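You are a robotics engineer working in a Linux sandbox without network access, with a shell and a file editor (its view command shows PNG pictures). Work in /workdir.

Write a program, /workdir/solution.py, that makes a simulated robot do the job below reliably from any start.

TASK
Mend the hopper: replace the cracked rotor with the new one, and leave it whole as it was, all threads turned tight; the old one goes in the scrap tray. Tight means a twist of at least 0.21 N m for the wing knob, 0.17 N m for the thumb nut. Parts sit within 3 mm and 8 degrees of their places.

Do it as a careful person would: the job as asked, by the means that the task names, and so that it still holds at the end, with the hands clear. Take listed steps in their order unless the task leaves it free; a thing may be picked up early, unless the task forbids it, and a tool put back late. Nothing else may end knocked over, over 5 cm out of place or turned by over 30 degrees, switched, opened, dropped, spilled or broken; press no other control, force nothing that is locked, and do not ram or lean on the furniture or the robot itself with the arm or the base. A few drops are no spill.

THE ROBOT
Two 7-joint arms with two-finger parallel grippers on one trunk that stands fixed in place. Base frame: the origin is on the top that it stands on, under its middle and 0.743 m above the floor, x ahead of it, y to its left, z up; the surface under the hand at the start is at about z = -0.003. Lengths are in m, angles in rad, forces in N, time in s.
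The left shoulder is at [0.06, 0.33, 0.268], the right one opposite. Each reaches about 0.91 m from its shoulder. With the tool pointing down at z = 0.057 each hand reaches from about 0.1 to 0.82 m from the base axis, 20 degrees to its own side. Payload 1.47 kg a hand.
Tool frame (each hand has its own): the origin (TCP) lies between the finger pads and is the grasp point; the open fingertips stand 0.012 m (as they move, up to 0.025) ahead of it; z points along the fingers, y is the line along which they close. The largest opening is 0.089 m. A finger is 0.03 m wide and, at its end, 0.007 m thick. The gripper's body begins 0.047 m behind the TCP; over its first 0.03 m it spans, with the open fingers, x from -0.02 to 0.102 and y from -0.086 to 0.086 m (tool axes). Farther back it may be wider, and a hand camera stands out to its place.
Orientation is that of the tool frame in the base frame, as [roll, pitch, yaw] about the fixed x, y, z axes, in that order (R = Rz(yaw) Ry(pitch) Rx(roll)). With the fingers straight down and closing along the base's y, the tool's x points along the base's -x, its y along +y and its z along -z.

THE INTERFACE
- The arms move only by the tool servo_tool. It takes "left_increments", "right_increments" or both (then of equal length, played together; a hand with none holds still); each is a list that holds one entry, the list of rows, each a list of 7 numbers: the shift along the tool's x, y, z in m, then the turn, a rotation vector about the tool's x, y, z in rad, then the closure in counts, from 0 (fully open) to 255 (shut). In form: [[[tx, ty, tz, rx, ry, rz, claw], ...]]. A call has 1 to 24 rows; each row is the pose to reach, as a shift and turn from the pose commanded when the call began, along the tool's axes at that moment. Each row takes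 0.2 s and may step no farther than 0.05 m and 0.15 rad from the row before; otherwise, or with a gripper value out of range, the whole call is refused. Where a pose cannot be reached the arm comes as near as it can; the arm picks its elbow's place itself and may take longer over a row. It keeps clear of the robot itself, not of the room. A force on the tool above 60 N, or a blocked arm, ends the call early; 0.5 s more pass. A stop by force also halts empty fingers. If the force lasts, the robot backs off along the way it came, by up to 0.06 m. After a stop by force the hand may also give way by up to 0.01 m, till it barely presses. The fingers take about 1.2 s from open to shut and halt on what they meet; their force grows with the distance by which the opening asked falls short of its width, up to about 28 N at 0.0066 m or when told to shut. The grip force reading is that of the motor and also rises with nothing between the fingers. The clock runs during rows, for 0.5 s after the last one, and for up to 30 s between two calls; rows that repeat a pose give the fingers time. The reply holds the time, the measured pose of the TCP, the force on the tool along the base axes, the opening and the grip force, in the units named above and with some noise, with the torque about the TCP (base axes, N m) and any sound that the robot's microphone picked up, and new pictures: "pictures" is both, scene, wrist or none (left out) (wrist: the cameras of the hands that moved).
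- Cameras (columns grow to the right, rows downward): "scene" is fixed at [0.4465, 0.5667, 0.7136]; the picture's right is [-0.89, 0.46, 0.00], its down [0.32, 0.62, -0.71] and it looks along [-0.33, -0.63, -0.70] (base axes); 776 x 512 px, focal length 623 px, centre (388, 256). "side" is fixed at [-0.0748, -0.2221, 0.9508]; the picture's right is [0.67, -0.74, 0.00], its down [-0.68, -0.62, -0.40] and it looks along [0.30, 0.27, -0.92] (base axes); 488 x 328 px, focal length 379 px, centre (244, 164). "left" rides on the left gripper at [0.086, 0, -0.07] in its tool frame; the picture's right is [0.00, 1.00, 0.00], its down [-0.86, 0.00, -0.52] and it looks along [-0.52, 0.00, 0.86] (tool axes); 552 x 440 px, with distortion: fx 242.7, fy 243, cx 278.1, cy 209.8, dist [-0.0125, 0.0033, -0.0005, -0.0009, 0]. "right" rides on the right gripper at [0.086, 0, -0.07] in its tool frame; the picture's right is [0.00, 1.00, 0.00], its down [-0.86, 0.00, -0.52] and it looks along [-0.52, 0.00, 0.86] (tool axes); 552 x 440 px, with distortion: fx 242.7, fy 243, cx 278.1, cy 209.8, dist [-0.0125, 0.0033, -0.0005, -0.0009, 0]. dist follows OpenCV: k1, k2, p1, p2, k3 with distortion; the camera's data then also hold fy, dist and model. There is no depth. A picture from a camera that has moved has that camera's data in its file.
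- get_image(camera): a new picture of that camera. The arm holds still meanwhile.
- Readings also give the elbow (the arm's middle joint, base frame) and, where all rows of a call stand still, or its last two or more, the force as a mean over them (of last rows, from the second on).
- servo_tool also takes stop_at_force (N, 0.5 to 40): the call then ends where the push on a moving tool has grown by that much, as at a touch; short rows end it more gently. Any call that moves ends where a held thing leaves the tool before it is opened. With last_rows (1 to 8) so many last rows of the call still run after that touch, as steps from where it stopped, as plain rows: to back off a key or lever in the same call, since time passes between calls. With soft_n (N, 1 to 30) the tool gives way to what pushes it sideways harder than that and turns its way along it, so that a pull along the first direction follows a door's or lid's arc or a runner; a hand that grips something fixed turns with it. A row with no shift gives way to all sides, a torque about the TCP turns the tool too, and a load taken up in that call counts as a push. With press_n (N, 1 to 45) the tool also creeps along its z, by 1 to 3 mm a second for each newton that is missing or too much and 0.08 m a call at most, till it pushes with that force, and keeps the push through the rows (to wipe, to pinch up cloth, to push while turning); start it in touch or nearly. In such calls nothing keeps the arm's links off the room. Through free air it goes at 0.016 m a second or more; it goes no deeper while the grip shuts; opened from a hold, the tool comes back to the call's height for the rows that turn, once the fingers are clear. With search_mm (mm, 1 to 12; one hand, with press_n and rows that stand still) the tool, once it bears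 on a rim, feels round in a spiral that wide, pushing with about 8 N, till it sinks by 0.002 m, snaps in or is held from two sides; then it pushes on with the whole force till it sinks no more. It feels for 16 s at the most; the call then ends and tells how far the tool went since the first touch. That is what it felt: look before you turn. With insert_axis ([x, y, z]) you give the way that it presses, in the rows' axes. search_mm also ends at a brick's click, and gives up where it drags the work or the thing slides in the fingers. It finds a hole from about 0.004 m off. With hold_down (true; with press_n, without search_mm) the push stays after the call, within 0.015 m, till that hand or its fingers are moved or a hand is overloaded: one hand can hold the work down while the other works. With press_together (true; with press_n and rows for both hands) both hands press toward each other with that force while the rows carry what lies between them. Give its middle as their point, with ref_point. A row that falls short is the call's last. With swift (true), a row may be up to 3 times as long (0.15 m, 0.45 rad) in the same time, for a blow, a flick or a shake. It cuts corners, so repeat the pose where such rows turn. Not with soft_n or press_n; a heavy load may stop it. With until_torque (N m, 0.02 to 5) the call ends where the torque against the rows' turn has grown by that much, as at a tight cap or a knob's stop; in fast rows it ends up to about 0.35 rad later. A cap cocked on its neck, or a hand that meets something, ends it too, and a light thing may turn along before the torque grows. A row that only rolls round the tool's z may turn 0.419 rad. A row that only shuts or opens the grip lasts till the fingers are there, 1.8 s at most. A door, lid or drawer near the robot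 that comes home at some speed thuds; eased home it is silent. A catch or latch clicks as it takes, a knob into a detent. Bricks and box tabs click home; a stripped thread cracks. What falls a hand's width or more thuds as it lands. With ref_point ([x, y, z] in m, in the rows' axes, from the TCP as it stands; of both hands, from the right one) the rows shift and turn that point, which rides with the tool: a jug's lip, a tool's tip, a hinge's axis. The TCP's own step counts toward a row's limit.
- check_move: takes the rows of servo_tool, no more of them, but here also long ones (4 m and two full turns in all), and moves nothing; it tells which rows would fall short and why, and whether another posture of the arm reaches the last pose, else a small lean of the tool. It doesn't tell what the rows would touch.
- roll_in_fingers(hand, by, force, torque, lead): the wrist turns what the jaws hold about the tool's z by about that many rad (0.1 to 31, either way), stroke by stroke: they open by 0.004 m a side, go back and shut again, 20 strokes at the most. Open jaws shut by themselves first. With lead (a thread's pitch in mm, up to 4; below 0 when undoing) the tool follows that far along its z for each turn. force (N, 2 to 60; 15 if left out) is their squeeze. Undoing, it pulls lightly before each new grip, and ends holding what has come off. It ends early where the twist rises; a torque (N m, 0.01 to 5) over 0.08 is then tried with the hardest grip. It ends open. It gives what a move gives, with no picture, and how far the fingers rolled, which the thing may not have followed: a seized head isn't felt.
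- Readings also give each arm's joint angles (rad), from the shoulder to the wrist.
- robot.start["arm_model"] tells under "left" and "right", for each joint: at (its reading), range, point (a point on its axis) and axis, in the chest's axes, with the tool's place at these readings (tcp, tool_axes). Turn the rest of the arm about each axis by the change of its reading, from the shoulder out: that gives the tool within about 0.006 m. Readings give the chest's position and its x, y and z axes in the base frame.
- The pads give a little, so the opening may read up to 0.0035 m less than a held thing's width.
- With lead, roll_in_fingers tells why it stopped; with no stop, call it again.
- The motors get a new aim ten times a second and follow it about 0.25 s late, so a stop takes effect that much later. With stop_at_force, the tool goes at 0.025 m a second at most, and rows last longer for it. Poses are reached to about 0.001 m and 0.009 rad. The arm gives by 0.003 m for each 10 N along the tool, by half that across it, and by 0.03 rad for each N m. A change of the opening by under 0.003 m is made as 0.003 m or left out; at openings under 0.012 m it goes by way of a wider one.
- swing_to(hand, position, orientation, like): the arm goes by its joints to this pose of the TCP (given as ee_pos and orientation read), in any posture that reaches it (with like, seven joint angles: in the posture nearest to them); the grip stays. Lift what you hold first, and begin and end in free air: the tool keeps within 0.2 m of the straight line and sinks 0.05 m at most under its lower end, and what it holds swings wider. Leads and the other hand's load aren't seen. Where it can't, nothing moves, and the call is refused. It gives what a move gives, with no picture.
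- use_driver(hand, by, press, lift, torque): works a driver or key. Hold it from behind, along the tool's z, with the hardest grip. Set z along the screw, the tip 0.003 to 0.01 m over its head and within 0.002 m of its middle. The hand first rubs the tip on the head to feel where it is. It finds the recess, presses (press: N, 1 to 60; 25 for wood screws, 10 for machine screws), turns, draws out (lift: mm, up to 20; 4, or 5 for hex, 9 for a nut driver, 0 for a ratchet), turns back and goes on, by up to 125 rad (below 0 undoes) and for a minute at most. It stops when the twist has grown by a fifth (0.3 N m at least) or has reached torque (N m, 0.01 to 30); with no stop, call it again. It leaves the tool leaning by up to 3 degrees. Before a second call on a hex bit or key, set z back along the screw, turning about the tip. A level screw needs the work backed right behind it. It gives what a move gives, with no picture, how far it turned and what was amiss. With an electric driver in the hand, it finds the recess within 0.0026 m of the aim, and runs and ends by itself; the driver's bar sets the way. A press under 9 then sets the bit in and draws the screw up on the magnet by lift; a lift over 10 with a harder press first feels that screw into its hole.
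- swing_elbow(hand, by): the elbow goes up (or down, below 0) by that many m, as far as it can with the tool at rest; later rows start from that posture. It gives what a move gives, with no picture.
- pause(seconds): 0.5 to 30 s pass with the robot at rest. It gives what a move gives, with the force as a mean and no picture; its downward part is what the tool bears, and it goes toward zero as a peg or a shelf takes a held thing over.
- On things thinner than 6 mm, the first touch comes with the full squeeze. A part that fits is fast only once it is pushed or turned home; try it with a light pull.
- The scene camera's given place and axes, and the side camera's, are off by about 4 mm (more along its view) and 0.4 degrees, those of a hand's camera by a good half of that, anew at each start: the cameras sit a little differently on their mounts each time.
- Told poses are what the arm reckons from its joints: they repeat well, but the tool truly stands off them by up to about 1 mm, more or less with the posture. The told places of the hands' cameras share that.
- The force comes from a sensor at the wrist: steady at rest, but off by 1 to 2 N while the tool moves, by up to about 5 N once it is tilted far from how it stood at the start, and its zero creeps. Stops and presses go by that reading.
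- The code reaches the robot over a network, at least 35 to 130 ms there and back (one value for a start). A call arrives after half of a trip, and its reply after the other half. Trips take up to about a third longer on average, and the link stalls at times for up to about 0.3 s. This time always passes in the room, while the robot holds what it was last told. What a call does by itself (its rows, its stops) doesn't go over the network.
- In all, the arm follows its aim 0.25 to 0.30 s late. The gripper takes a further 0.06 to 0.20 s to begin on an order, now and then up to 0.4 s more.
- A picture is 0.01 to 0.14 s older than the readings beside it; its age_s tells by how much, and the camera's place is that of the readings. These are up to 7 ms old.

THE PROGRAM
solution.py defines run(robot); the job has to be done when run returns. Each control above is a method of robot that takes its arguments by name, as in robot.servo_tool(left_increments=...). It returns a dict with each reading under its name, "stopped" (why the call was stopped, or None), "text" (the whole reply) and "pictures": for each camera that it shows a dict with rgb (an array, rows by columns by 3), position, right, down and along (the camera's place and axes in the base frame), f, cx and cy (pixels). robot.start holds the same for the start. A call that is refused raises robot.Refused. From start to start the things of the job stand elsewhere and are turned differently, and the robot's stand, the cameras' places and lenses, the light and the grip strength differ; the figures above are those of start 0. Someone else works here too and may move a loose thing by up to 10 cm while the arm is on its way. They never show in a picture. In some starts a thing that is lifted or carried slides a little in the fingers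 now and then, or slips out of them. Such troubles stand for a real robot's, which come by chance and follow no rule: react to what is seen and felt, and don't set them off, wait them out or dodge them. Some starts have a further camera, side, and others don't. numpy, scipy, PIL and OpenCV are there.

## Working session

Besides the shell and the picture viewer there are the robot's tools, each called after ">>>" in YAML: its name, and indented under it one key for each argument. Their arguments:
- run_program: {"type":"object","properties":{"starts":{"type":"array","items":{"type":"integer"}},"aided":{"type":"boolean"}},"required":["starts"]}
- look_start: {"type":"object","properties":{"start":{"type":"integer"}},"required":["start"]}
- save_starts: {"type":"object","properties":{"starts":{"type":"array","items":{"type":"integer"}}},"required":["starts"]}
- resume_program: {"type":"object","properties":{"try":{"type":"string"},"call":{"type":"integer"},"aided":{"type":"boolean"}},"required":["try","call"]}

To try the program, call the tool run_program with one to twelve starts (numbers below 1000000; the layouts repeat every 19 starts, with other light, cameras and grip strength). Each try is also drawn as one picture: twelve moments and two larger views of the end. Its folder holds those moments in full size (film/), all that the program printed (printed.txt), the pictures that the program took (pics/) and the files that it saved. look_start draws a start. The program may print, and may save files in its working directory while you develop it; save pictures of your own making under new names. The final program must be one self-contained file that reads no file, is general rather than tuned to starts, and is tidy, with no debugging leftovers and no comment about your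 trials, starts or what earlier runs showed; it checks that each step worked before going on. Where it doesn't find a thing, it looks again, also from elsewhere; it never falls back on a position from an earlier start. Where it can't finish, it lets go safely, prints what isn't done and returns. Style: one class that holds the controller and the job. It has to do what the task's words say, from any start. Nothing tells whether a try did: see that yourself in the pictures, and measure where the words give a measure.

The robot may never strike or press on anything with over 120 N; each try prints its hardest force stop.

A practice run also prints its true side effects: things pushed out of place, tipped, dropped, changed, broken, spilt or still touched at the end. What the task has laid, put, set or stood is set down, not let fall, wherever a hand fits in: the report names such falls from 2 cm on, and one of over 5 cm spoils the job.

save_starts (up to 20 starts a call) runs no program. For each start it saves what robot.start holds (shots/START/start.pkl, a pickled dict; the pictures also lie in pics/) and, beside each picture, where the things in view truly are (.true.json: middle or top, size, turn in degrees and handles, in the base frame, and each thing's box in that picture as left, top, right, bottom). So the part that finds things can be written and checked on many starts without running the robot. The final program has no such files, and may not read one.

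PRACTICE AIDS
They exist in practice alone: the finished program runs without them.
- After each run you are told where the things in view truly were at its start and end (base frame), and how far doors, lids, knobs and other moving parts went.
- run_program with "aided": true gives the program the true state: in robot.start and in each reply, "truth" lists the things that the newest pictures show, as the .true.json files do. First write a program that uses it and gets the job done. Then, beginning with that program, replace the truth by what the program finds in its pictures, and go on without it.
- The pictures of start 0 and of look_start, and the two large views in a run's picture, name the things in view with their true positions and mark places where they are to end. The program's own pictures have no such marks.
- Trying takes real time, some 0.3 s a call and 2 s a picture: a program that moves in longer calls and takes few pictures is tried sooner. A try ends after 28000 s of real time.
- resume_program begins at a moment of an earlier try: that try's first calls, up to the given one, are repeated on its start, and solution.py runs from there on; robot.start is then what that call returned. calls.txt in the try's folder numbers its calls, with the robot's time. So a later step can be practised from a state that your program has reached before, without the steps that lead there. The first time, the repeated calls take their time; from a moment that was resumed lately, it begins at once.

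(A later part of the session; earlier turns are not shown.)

View /workdir/pics/z1.png

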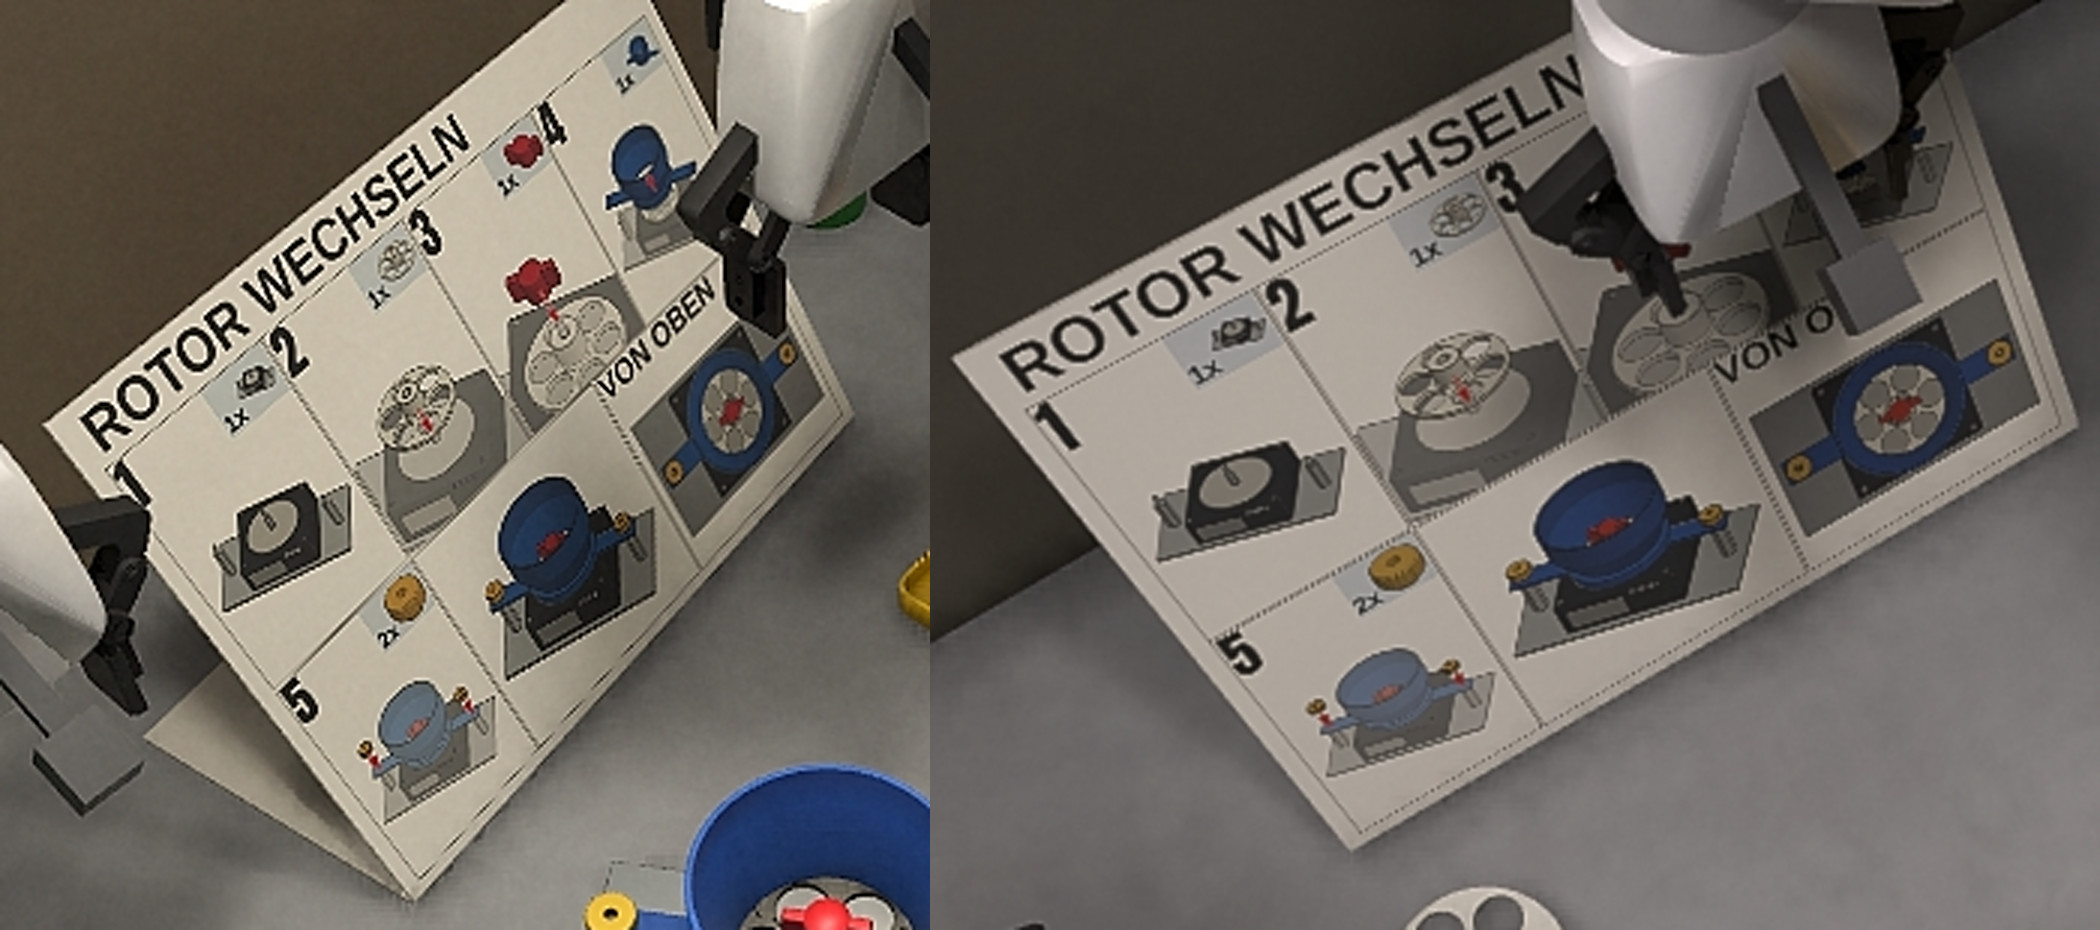

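View /workdir/pics/z2.png

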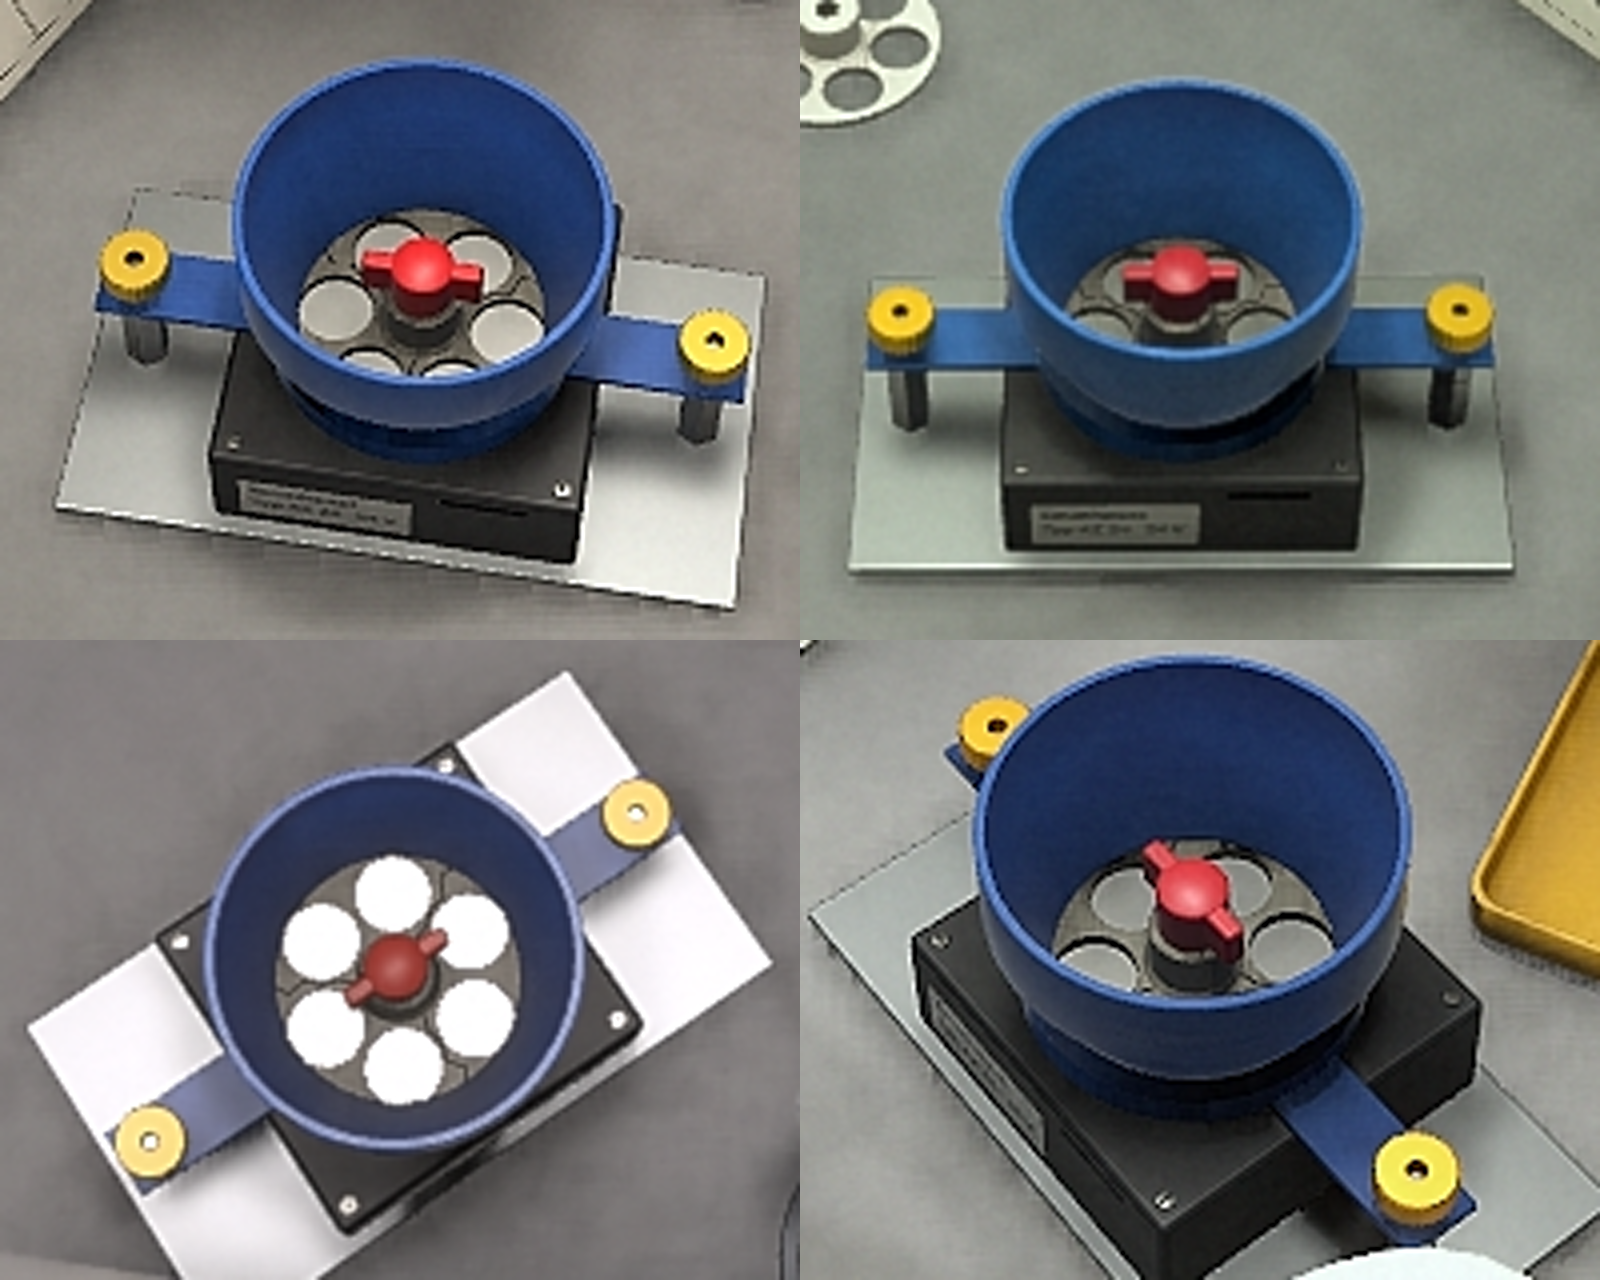

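```bash
mkdir -p /workdir/dev; cd /workdir; cat > dev/base.py <<'EOF'
import time, pickle, json
import numpy as np
import cv2
from scipy.spatial.transform import Rotation as Rot

def down(yaw):
    """Tool straight down; yaw = direction (base) in which the camera looks (minus tool x)."""
    c, s = np.cos(yaw), np.sin(yaw)
    return np.array([[-c, -s, 0], [-s, c, 0], [0, 0, -1.0]])

class Base:
    def __init__(self, robot):
        self.robot = robot
        self.r = robot.start
        self.claw = {'left': 0, 'right': 0}
        self.shots = []
    def pos(self, h): return np.array(self.r[h + '_ee_pos'], float)
    def rot(self, h): return Rot.from_euler('xyz', self.r[h + '_orientation']).as_matrix()
    def yaw(self, h):
        R = self.rot(h); return np.arctan2(-R[1, 0], -R[0, 0])
    def show(self, h, tag=''):
        r = self.r
        print(f"[{r['t']:.1f}] {tag} {h} p={r[h+'_ee_pos']} o={r[h+'_orientation']} F={r[h+'_ft_force']} T={r[h+'_torque']} gap={r[h+'_finger_gap']} gf={r[h+'_gripper_force']} q={r[h+'_joint angles']} stop={r['stopped']}")
    def extra(self):
        return [l for l in self.r['text'].split('\n') if not l.startswith(('left_', 'right_', 'chest', 't:'))]
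    def servo(self, h, rows, **kw):
        self.r = self.robot.servo_tool(**{h + '_increments': [[list(map(float, r)) for r in rows]]}, **kw)
        return self.r
    def rows(self, h, p, R, step=0.04, astep=0.14, claw=None):
        p0, R0 = self.pos(h), self.rot(h)
        d = R0.T @ (np.asarray(p, float) - p0); w = Rot.from_matrix(R0.T @ R).as_rotvec()
        n = int(max(1, np.ceil(np.linalg.norm(d) / step), np.ceil(np.linalg.norm(w) / astep)))
        if claw is not None: self.claw[h] = claw
        return [[*(d * (i + 1) / n), *(w * (i + 1) / n), self.claw[h]] for i in range(n)]
    def move(self, h, p, R=None, step=0.04, astep=0.14, claw=None, **kw):
        if R is None: R = self.rot(h)
        while True:
            rows = self.rows(h, p, R, step, astep, claw)
            if len(rows) <= 24:
                return self.servo(h, rows, **kw)
            self.servo(h, rows[:24], **kw)
            if self.r['stopped']: return self.r
    def grip(self, h, claw):
        self.claw[h] = claw
        return self.servo(h, [[0, 0, 0, 0, 0, 0, claw]])
    def snap(self, cam, tag=''):
        r = self.robot.get_image(camera=cam)
        self.last_img = r
        pic = dict(r['pictures'][cam]); pic['cam'] = cam; pic['tag'] = tag
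        pic['read'] = {k: v for k, v in r.items() if k not in ('pictures',) and not (isinstance(v, dict) and 'rgb' in v)}
        pic['prev'] = {k: v for k, v in self.r.items() if k not in ('pictures',) and not (isinstance(v, dict) and 'rgb' in v)}
        self.shots.append(pic)
        return pic
    def dump(self):
        pickle.dump(self.shots, open('shots.pkl', 'wb'))
    def truth(self, name):
        return [t for t in self.robot.start['truth'] if t['name'] == name and 'centre' in t]
EOF
cat > dev/e1.py <<'EOF'
def run(robot):
    import os
    print(os.getcwd(), os.path.exists('/workdir/dev/base.py'))
    b = Base(robot)
    print(type(robot.start['truth']), robot.start['truth'])
    h = 'left'
    c = np.array([0.211, 0.012, 0.058])
    b.move('right', [0.25, -0.35, 0.33], down(0)); b.show('right')
    b.move(h, [0.30, 0.10, 0.33], down(0)); b.show(h)
    b.move(h, [c[0], c[1], 0.25], down(0)); b.show(h); b.snap(h)
    print(b.last_img.keys()); print(b.last_img['text'])
    b.move(h, [c[0], c[1], 0.16], down(0)); b.show(h); b.snap(h)
    b.move(h, [c[0], c[1], 0.16], down(-1.5)); b.show(h); b.snap(h)
    b.move(h, [0.2, 0.106, 0.14], down(-1.5)); b.show(h); b.snap(h)
    b.grip(h, 128); b.show(h); b.snap(h)
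    b.grip(h, 190); b.show(h); b.snap(h); b.snap('scene')
    b.grip(h, 255); b.show(h); b.snap(h)
    b.grip(h, 0); b.show(h)
    b.move(h, [0.268, 0.227, 0.16], down(-1.5)); b.show(h); b.snap(h)
    b.move(h, [0.268, 0.227, 0.07], down(-1.5)); b.show(h); b.snap(h)
    R = down(-1.5) @ Rot.from_rotvec([0, 0.54, 0]).as_matrix()
    cam = np.array([0.268, 0.227, 0.15]); b.move(h, cam - R @ [0.086, 0, -0.07] + [0, 0, 0.06], R)
    b.move(h, cam - R @ [0.086, 0, -0.07], R); b.show(h); b.snap(h)
    b.dump()
EOF
cat dev/base.py dev/e1.py > solution.py
```

```text
(no output)
```

>>> run_program:
  starts: [0]
  aided: true

```text
start 0: the program ran to its end; ended at 23 s after 25 calls; force stops 0; side effects: none; picture: runs/002_start0/film.png
truly, at the start (base frame, m): hopper base middle [0.211, 0.012, 0.038], turned -83.0 degrees; rotor middle [0.268, 0.227, 0.009], turned -66.0 degrees; hopper bowl middle [0.211, 0.012, 0.082], turned -83.0 degrees; wing knob middle [0.211, 0.012, 0.079], turned -83.0 degrees; thumb nut middle [0.2, 0.106, 0.057], turned -83.0 degrees; thumb nut middle [0.222, -0.083, 0.057], turned -83.0 degrees; cracked rotor middle [0.211, 0.012, 0.058], turned -83.0 degrees; scrap tray top [0.242, -0.232, 0.001], turned -91.0 degrees; leaflet middle [0.48, -0.043, 0.135], turned -94.0 degrees; scrap tray middle [0.242, -0.232, 0.009], turned -91.0 degrees
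truly, at the end (base frame, m): hopper base middle [0.211, 0.012, 0.038], turned -83.0 degrees; rotor middle [0.268, 0.227, 0.009], turned -66.0 degrees; hopper bowl middle [0.211, 0.012, 0.082], turned -83.0 degrees; wing knob middle [0.211, 0.012, 0.079], turned -83.0 degrees; thumb nut middle [0.2, 0.106, 0.057], turned -83.0 degrees; thumb nut middle [0.222, -0.083, 0.057], turned -83.0 degrees; cracked rotor middle [0.211, 0.012, 0.058], turned -83.0 degrees; scrap tray top [0.242, -0.232, 0.001], turned -91.0 degrees; leaflet middle [0.48, -0.043, 0.135], turned -94.0 degrees; scrap tray middle [0.242, -0.232, 0.009], turned -91.0 degrees; insulating tape middle [0.562, -0.42, 0.006], turned -91.0 degrees
03, -0.01, 0.01] gap=0.0887 gf=0.0 q=[0.895, -0.649, -0.323, 2.321, -0.195, 1.445, -2.484] stop=stopped in row 4 (right hand): the arm was blocked (forearm on something outside); the commanded pose is now the measured one
[3.1]  left p=[0.2998, 0.1001, 0.33] o=[-3.142, 0.003, -3.142] F=[-0.1, -0.1, 0.3] T=[0.0, -0.01, 0.0] gap=0.0887 gf=0.1 q=[0.803, -0.501, -0.028, 2.218, -0.016, 1.422, -2.36] stop=None
[4.7]  left p=[0.2101, 0.0121, 0.25] o=[3.14, 0.0, 3.141] F=[0.1, 0.1, 0.3] T=[-0.02, 0.01, 0.0] gap=0.0887 gf=0.0 q=[0.911, -0.424, 0.19, 2.381, 0.084, 1.18, -2.087] stop=None
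dict_keys(['stopped', 'text', 'taken', 'truth', 'pictures'])
taken
[6.1]  left p=[0.2111, 0.0118, 0.1605] o=[3.14, 0.0, 3.141] F=[0.2, 0.2, 0.5] T=[-0.04, 0.03, 0.0] gap=0.0887 gf=0.1 q=[0.911, -0.312, 0.211, 2.559, 0.082, 0.892, -2.08] stop=None
[9.1]  left p=[0.211, 0.0121, 0.1598] o=[3.14, 0.003, 1.642] F=[-0.1, 0.1, 0.1] T=[-0.01, -0.01, 0.0] gap=0.0887 gf=0.1 q=[2.187, -0.579, -1.005, 2.534, -0.574, 1.021, -3.053] stop=None
[10.4]  left p=[0.2001, 0.1061, 0.1403] o=[-3.138, 0.003, 1.644] F=[0.0, -0.1, 0.0] T=[0.03, -0.01, 0.0] gap=0.0887 gf=0.1 q=[1.934, -0.977, -0.913, 2.803, -0.777, 1.199, -2.991] stop=None
[12.0]  left p=[0.2002, 0.106, 0.1402] o=[-3.139, 0.0, 1.644] F=[0.0, -0.1, -0.2] T=[0.01, 0.0, 0.0] gap=0.0445 gf=0.0 q=[1.937, -0.972, -0.915, 2.8, -0.775, 1.201, -2.991] stop=None
[13.5]  left p=[0.2002, 0.106, 0.1402] o=[-3.139, 0.0, 1.644] F=[0.2, -0.1, 0.0] T=[0.01, 0.02, 0.0] gap=0.0224 gf=0.1 q=[1.937, -0.972, -0.915, 2.8, -0.775, 1.201, -2.991] stop=None
[14.9]  left p=[0.2002, 0.106, 0.1402] o=[-3.139, 0.0, 1.644] F=[0.0, 0.0, 0.0] T=[0.01, 0.0, 0.0] gap=0.0 gf=19.8 q=[1.937, -0.972, -0.915, 2.8, -0.775, 1.201, -2.991] stop=None
[17.1]  left p=[0.2002, 0.106, 0.1401] o=[-3.139, 0.0, 1.644] F=[0.0, 0.0, 0.1] T=[0.0, -0.01, 0.0] gap=0.0887 gf=0.1 q=[1.937, -0.972, -0.915, 2.8, -0.775, 1.201, -2.991] stop=None
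[18.6]  left p=[0.2682, 0.2265, 0.1594] o=[-3.136, 0.008, 1.644] F=[0.1, -0.1, -0.3] T=[0.02, 0.0, 0.0] gap=0.0887 gf=0.0 q=[1.936, -1.899, -0.949, 2.759, -1.096, 2.091, -3.06] stop=None
[19.8]  left p=[0.268, 0.2255, 0.1283] o=[-3.14, -0.007, 1.644] F=[0.1, 0.0, 0.1] T=[-0.01, 0.01, 0.0] gap=0.0887 gf=0.1 q=[1.93, -2.018, -1.058, 2.808, -1.229, 2.164, -3.054] stop=None
[22.4]  left p=[0.2702, 0.1889, 0.0458] o=[-3.138, -0.543, 1.641] F=[-0.3, 0.9, -0.6] T=[-0.12, -0.03, -0.02] gap=0.0887 gf=0.0 q=[2.463, -1.587, -1.489, 2.515, -1.306, 2.14, -2.737] stop=None
```

```bash
cd /workdir; ls -R runs/002_start0 | head -60; cut -c1-400 runs/002_start0/printed.txt | head; cat runs/002_start0/calls.txt | cut -c1-200
```

```text
runs/002_start0:
calls.txt
film
film.png
pics
printed.txt
shots.pkl
solution.py

runs/002_start0/film:
00_0s.png
01_0s.png
02_6s.png
03_6s.png
04_12s.png
05_12s.png
06_14s.png
07_14s.png
08_19s.png
09_19s.png
10_23s.png
11_23s.png

runs/002_start0/pics:
000_left.json
000_left.png
000_right.json
000_right.png
000_scene.json
000_scene.png
000_side.json
000_side.png
004_left.json
004_left.png
007_left.json
007_left.png
009_left.json
009_left.png
011_left.json
011_left.png
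014_left.json
014_left.png
016_left.json
016_left.png
017_scene.json
017_scene.png
019_left.json
019_left.png
022_left.json
022_left.png
025_left.json
025_left.png
028_left.json
028_left.png
/workdir/runs/002_start0 True
<class 'list'> [{'name': 'hopper base', 'centre': [0.211, 0.012, 0.038], 'size': [0.228, 0.127, 0.081], 'yaw': -83.0, 'tilt': 0, 'foot_top_z': [-0.003, 0.078]}, {'name': 'rotor', 'centre': [0.268, 0.227, 0.009], 'size': [0.088, 0.088, 0.023], 'yaw': -66.0, 'tilt': 0, 'foot_top_z': [-0.003, 0.02]}, {'name': 'hopper bowl', 'centre': [0.211, 0.012, 0.082], 'size': [0.215, 0.119, 0.07], 'yaw': -83.0, 
[2.0]  right p=[0.333, -0.1992, 0.3183] o=[3.142, 0.004, 3.141] F=[-0.1, 0.2, 0.0] T=[-0.03, -0.01, 0.01] gap=0.0887 gf=0.0 q=[0.895, -0.649, -0.323, 2.321, -0.195, 1.445, -2.484] stop=stopped in row 4 (right hand): the arm was blocked (forearm on something outside); the commanded pose is now the measured one
[3.1]  left p=[0.2998, 0.1001, 0.33] o=[-3.142, 0.003, -3.142] F=[-0.1, -0.1, 0.3] T=[0.0, -0.01, 0.0] gap=0.0887 gf=0.1 q=[0.803, -0.501, -0.028, 2.218, -0.016, 1.422, -2.36] stop=None
[4.7]  left p=[0.2101, 0.0121, 0.25] o=[3.14, 0.0, 3.141] F=[0.1, 0.1, 0.3] T=[-0.02, 0.01, 0.0] gap=0.0887 gf=0.0 q=[0.911, -0.424, 0.19, 2.381, 0.084, 1.18, -2.087] stop=None
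dict_keys(['stopped', 'text', 'taken', 'truth', 'pictures'])
taken
[6.1]  left p=[0.2111, 0.0118, 0.1605] o=[3.14, 0.0, 3.141] F=[0.2, 0.2, 0.5] T=[-0.04, 0.03, 0.0] gap=0.0887 gf=0.1 q=[0.911, -0.312, 0.211, 2.559, 0.082, 0.892, -2.08] stop=None
[9.1]  left p=[0.211, 0.0121, 0.1598] o=[3.14, 0.003, 1.642] F=[-0.1, 0.1, 0.1] T=[-0.01, -0.01, 0.0] gap=0.0887 gf=0.1 q=[2.187, -0.579, -1.005, 2.534, -0.574, 1.021, -3.053] stop=None
[10.4]  left p=[0.2001, 0.1061, 0.1403] o=[-3.138, 0.003, 1.644] F=[0.0, -0.1, 0.0] T=[0.03, -0.01, 0.0] gap=0.0887 gf=0.1 q=[1.934, -0.977, -0.913, 2.803, -0.777, 1.199, -2.991] stop=None
1 2.0 s servo_tool
2 3.1 s servo_tool
3 4.7 s servo_tool
4 4.8 s get_image
5 6.1 s servo_tool
6 6.2 s get_image
7 9.1 s servo_tool
8 9.2 s get_image
9 10.4 s servo_tool
10 10.6 s get_image
11 12.0 s servo_tool
12 12.2 s get_image
13 13.5 s servo_tool
14 13.6 s get_image
15 13.7 s get_image
16 14.9 s servo_tool
17 15.1 s get_image
18 17.1 s servo_tool
19 18.6 s servo_tool
20 18.7 s get_image
21 19.8 s servo_tool
22 19.9 s get_image
23 21.3 s servo_tool
24 22.4 s servo_tool
25 22.5 s get_image
```

View /workdir/runs/002_start0/film.png

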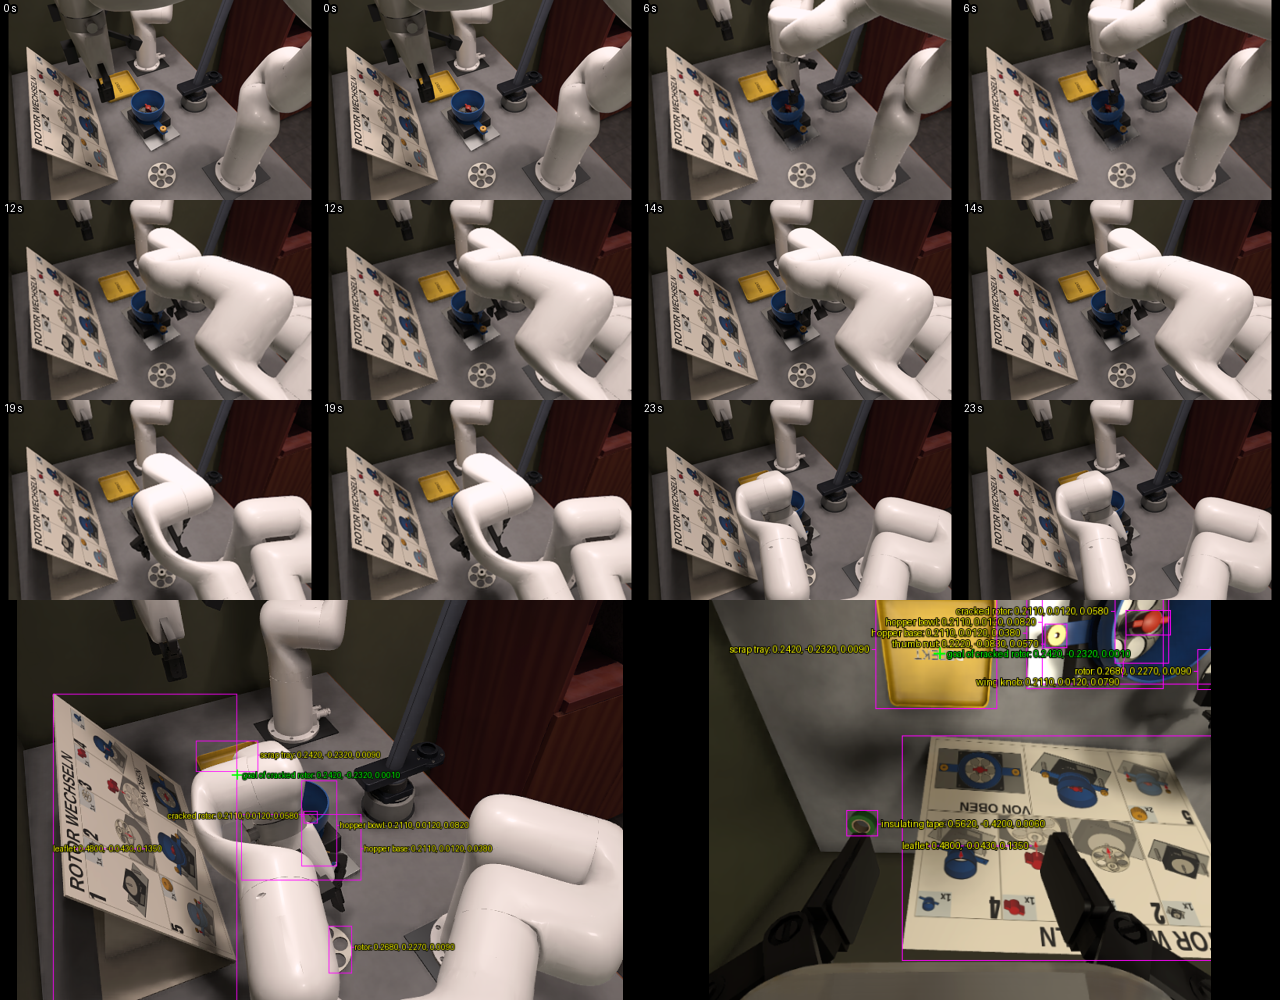

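```bash
cd /workdir; cat > dev/mont.py <<'EOF'
import sys, cv2, numpy as np, os
def mont(files, out, cols=3, scale=1.0, crop=None):
    ims=[]
    for f in files:
        im=cv2.imread(f) if isinstance(f,str) else f
        if crop: im=im[crop[1]:crop[3],crop[0]:crop[2]]
        im=cv2.resize(im,None,fx=scale,fy=scale,interpolation=cv2.INTER_CUBIC if scale>1 else cv2.INTER_AREA)
        if isinstance(f,str): cv2.putText(im,os.path.basename(f)[:-4],(4,14),0,0.5,(0,255,0),1)
        ims.append(im)
    H=max(i.shape[0] for i in ims);W=max(i.shape[1] for i in ims)
    ims=[cv2.copyMakeBorder(i,0,H-i.shape[0],0,W-i.shape[1],0) for i in ims]
    while len(ims)%cols: ims.append(ims[0]*0)
    cv2.imwrite(out,np.vstack([np.hstack(ims[i:i+cols]) for i in range(0,len(ims),cols)]))
if __name__=='__main__':
    mont(sys.argv[4:],sys.argv[1],int(sys.argv[2]),float(sys.argv[3]))
EOF
cd runs/002_start0/pics; python3 ../../../dev/mont.py /workdir/pics/a.png 3 1.0 004_left.png 007_left.png 009_left.png 011_left.png 016_left.png 019_left.png 022_left.png 025_left.png 028_left.png
```

```text
(no output)
```

View /workdir/pics/a.png

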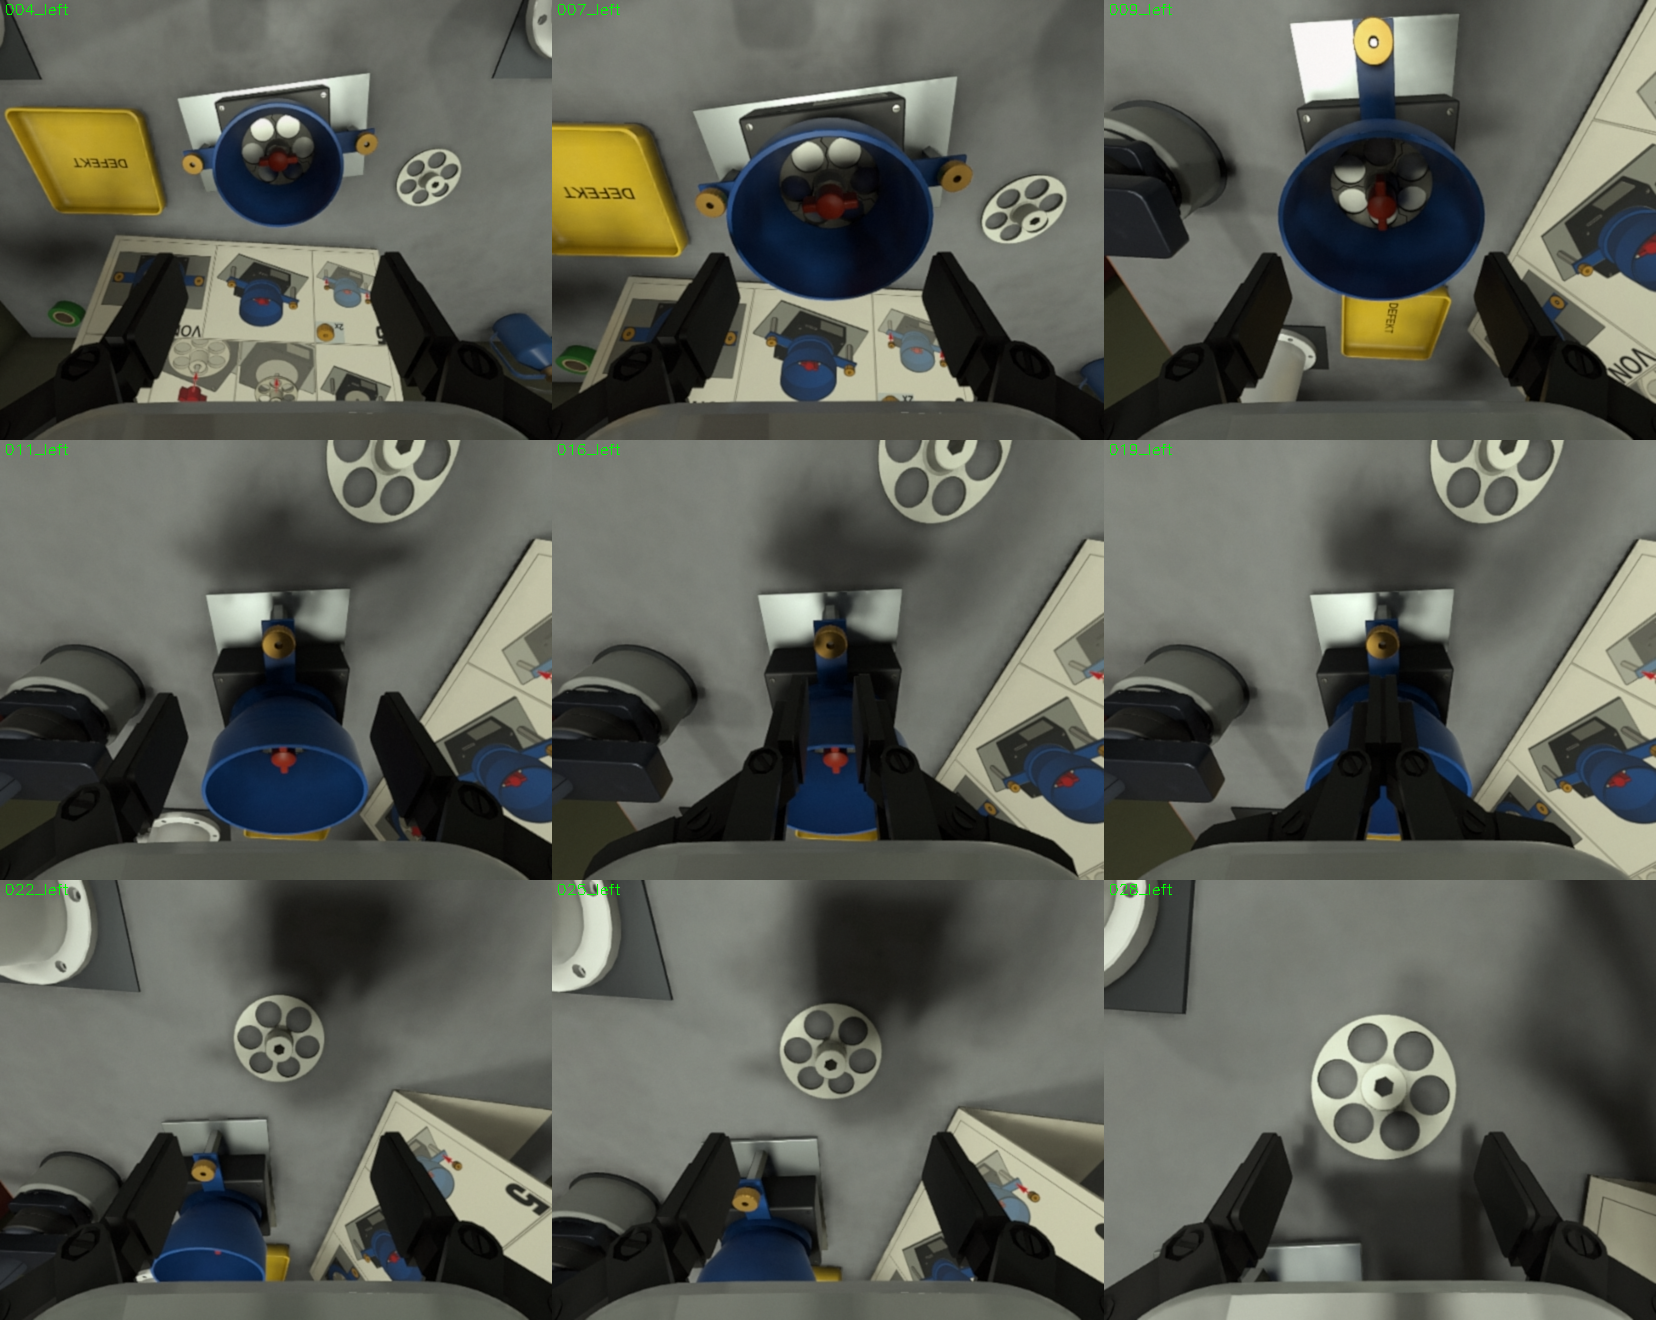

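```bash
cd /workdir; cat > dev/common.py <<'EOF'
import pickle, numpy as np, cv2, json, glob
def start(s): return pickle.load(open(f'/workdir/shots/{s}/start.pkl','rb'))
def truth(s):
    seen={}
    for f in glob.glob(f'/workdir/shots/{s}/pics/*.true.json'):
        for t in json.load(open(f))['things']:
            if 'centre' in t: seen[(t['name'],tuple(t['centre']))]=t
    return list(seen.values())
def proj(p,X):
    X=np.atleast_2d(X)-p['position']
    x=X@p['right'];y=X@p['down'];z=X@p['along']
    x=x/z;y=y/z
    if p.get('dist') is not None:
        k1,k2,p1,p2,k3=p['dist'][:5]; r2=x*x+y*y; a=1+k1*r2+k2*r2*r2+k3*r2**3
        x,y=x*a+2*p1*x*y+p2*(r2+2*x*x),y*a+p1*(r2+2*y*y)+2*p2*x*y
    return np.c_[p['f']*x+p['cx'],p.get('fy',p['f'])*y+p['cy']],z
def ortho(p,z,x0=-0.2,x1=0.8,y0=-0.7,y1=0.8,res=0.002):
    xs=np.arange(x1,x0,-res);ys=np.arange(y1,y0,-res)
    X,Y=np.meshgrid(xs,ys,indexing='ij')
    uv,d=proj(p,np.c_[X.ravel(),Y.ravel(),np.full(X.size,z)])
    uv[d<0.02]=-10
    m=uv.reshape(*X.shape,2).astype(np.float32)
    return cv2.remap(p['rgb'][:,:,::-1].copy(),m[...,0],m[...,1],cv2.INTER_LINEAR)
def grid(im,x1=0.8,y1=0.8,res=0.002,step=0.1):
    for k in np.arange(-1,1.01,step):
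        r=int(round((x1-k)/res));c=int(round((y1-k)/res))
        cv2.line(im,(0,r),(im.shape[1],r),(0,255,255) if abs(k)<1e-6 else (0,120,0),1);cv2.line(im,(c,0),(c,im.shape[0]),(0,255,255) if abs(k)<1e-6 else (0,120,0),1)
        cv2.putText(im,f'{k:.2f}',(2,r-2),0,0.35,(255,255,255));cv2.putText(im,f'{k:.2f}',(c+2,10),0,0.35,(255,255,255))
    return im
EOF
cd dev; python3 -c "
from common import *
from mont import mont
ims=[]
for s in (0,11,14,5,7,13):
    d=start(s); z=[t for t in truth(s) if t['name']=='rotor'][0]['foot_top_z'][0]
    im=grid(ortho(d['pictures']['scene'],z)); cv2.putText(im,str(s),(40,40),0,1,(0,255,0),2); ims.append(im)
mont(ims,'../pics/a.png',2)
for s in range(19):
    d=start(s); print(s,d['right_elbow'],d['right_joint angles'],d['left_elbow'],d['left_joint angles'])
"
```

```text
0 [0.033, -0.4141, 0.5519] [1.028, -0.457, -0.386, 2.196, -0.169, 1.377, -2.428] [0.027, 0.3712, 0.561] [0.761, -0.351, -0.14, 2.053, -0.049, 1.436, -2.506]
1 [0.12, -0.3009, 0.558] [0.278, 0.049, 0.209, 1.883, -0.01, 1.21, -2.649] [0.0191, 0.4131, 0.551] [0.855, -0.466, -0.463, 2.244, -0.206, 1.325, -2.656]
2 [0.138, -0.277, 0.55] [0.471, 0.147, 0.23, 1.724, -0.035, 1.276, -2.431] [-0.0041, 0.493, 0.509] [0.983, -0.747, -0.771, 2.236, -0.496, 1.499, -2.744]
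3 [0.2031, -0.2699, 0.522] [0.258, 0.384, 0.428, 1.414, -0.159, 1.377, -2.452] [0.0302, 0.2781, 0.5598] [-0.813, -0.368, 0.262, 2.122, 0.094, 1.375, 2.555]
4 [0.044, -0.3681, 0.5631] [0.878, -0.307, -0.223, 2.149, -0.07, 1.293, -2.459] [0.0882, 0.5261, 0.49] [1.482, -0.803, -1.059, 2.201, -0.686, 1.443, -2.449]
5 [0.0581, -0.3321, 0.5659] [0.702, -0.185, -0.009, 1.976, -0.002, 1.351, -2.449] [0.0499, 0.2451, 0.553] [-1.072, -0.414, 0.653, 2.032, 0.246, 1.452, 2.649]
6 [0.0291, -0.433, 0.5461] [1.075, -0.524, -0.433, 2.22, -0.213, 1.41, -2.402] [0.076, 0.3371, 0.565] [0.81, -0.148, -0.307, 2.068, -0.047, 1.215, -2.618]
7 [0.2119, -0.2761, 0.518] [0.187, 0.41, 0.487, 1.412, -0.192, 1.368, -2.463] [0.045, 0.5349, 0.4841] [1.335, -0.892, -0.693, 2.142, -0.527, 1.737, -2.381]
8 [0.008, -0.4911, 0.513] [1.079, -0.744, -0.604, 2.194, -0.393, 1.59, -2.541] [0.055, 0.3299, 0.5661] [0.621, -0.192, 0.061, 1.934, 0.012, 1.398, -2.464]
9 [0.1389, -0.2791, 0.5497] [0.421, 0.148, 0.279, 1.772, -0.044, 1.229, -2.431] [0.073, 0.2961, 0.5628] [-1.506, -0.281, 0.298, 2.025, 0.084, 1.386, 1.908]
10 [0.073, -0.3791, 0.561] [1.155, -0.276, -0.641, 2.091, -0.171, 1.278, -2.56] [0.074, 0.424, 0.5501] [1.306, -0.422, -0.805, 2.227, -0.318, 1.232, -2.485]
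11 [0.1201, -0.289, 0.5569] [0.501, 0.068, 0.136, 1.6, -0.009, 1.473, -2.505] [0.0641, 0.5299, 0.4879] [1.414, -0.864, -0.728, 2.094, -0.536, 1.738, -2.349]
12 [0.0901, -0.31, 0.5638] [0.463, -0.058, 0.082, 1.955, 0.005, 1.244, -2.599] [0.073, 0.26, 0.5569] [-1.127, -0.305, 0.909, 2.037, 0.248, 1.304, 2.831]
13 [0.1809, -0.2541, 0.529] [0.461, 0.328, 0.272, 1.415, -0.087, 1.41, -2.41] [-0.022, 0.197, 0.5212] [-0.899, -0.717, 0.365, 2.243, 0.237, 1.581, 2.525]
14 [0.133, -0.281, 0.5531] [0.449, 0.122, 0.234, 1.763, -0.031, 1.258, -2.452] [0.0109, 0.262, 0.5539] [-0.714, -0.443, 0.37, 2.255, 0.161, 1.307, 2.721]
15 [0.0791, -0.3238, 0.5651] [0.641, -0.112, -0.127, 2.012, -0.016, 1.243, -2.621] [0.0052, 0.485, 0.516] [1.093, -0.744, -0.433, 2.199, -0.29, 1.634, -2.398]
16 [0.0151, -0.193, 0.5278] [-1.002, -0.623, 0.744, 2.196, 0.41, 1.445, 2.728] [0.0772, 0.3238, 0.5651] [0.588, -0.117, -0.084, 2.044, -0.01, 1.215, -2.632]
17 [0.039, -0.557, 0.4598] [1.337, -1.007, -0.66, 2.171, -0.565, 1.822, -2.354] [0.071, 0.317, 0.565] [0.661, -0.12, 0.066, 1.897, 0.007, 1.365, -2.416]
18 [0.05, -0.342, 0.565] [0.723, -0.229, -0.052, 2.079, -0.012, 1.29, -2.466] [0.0341, 0.2282, 0.5472] [-0.988, -0.478, 0.712, 2.29, 0.323, 1.243, 2.7]
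```

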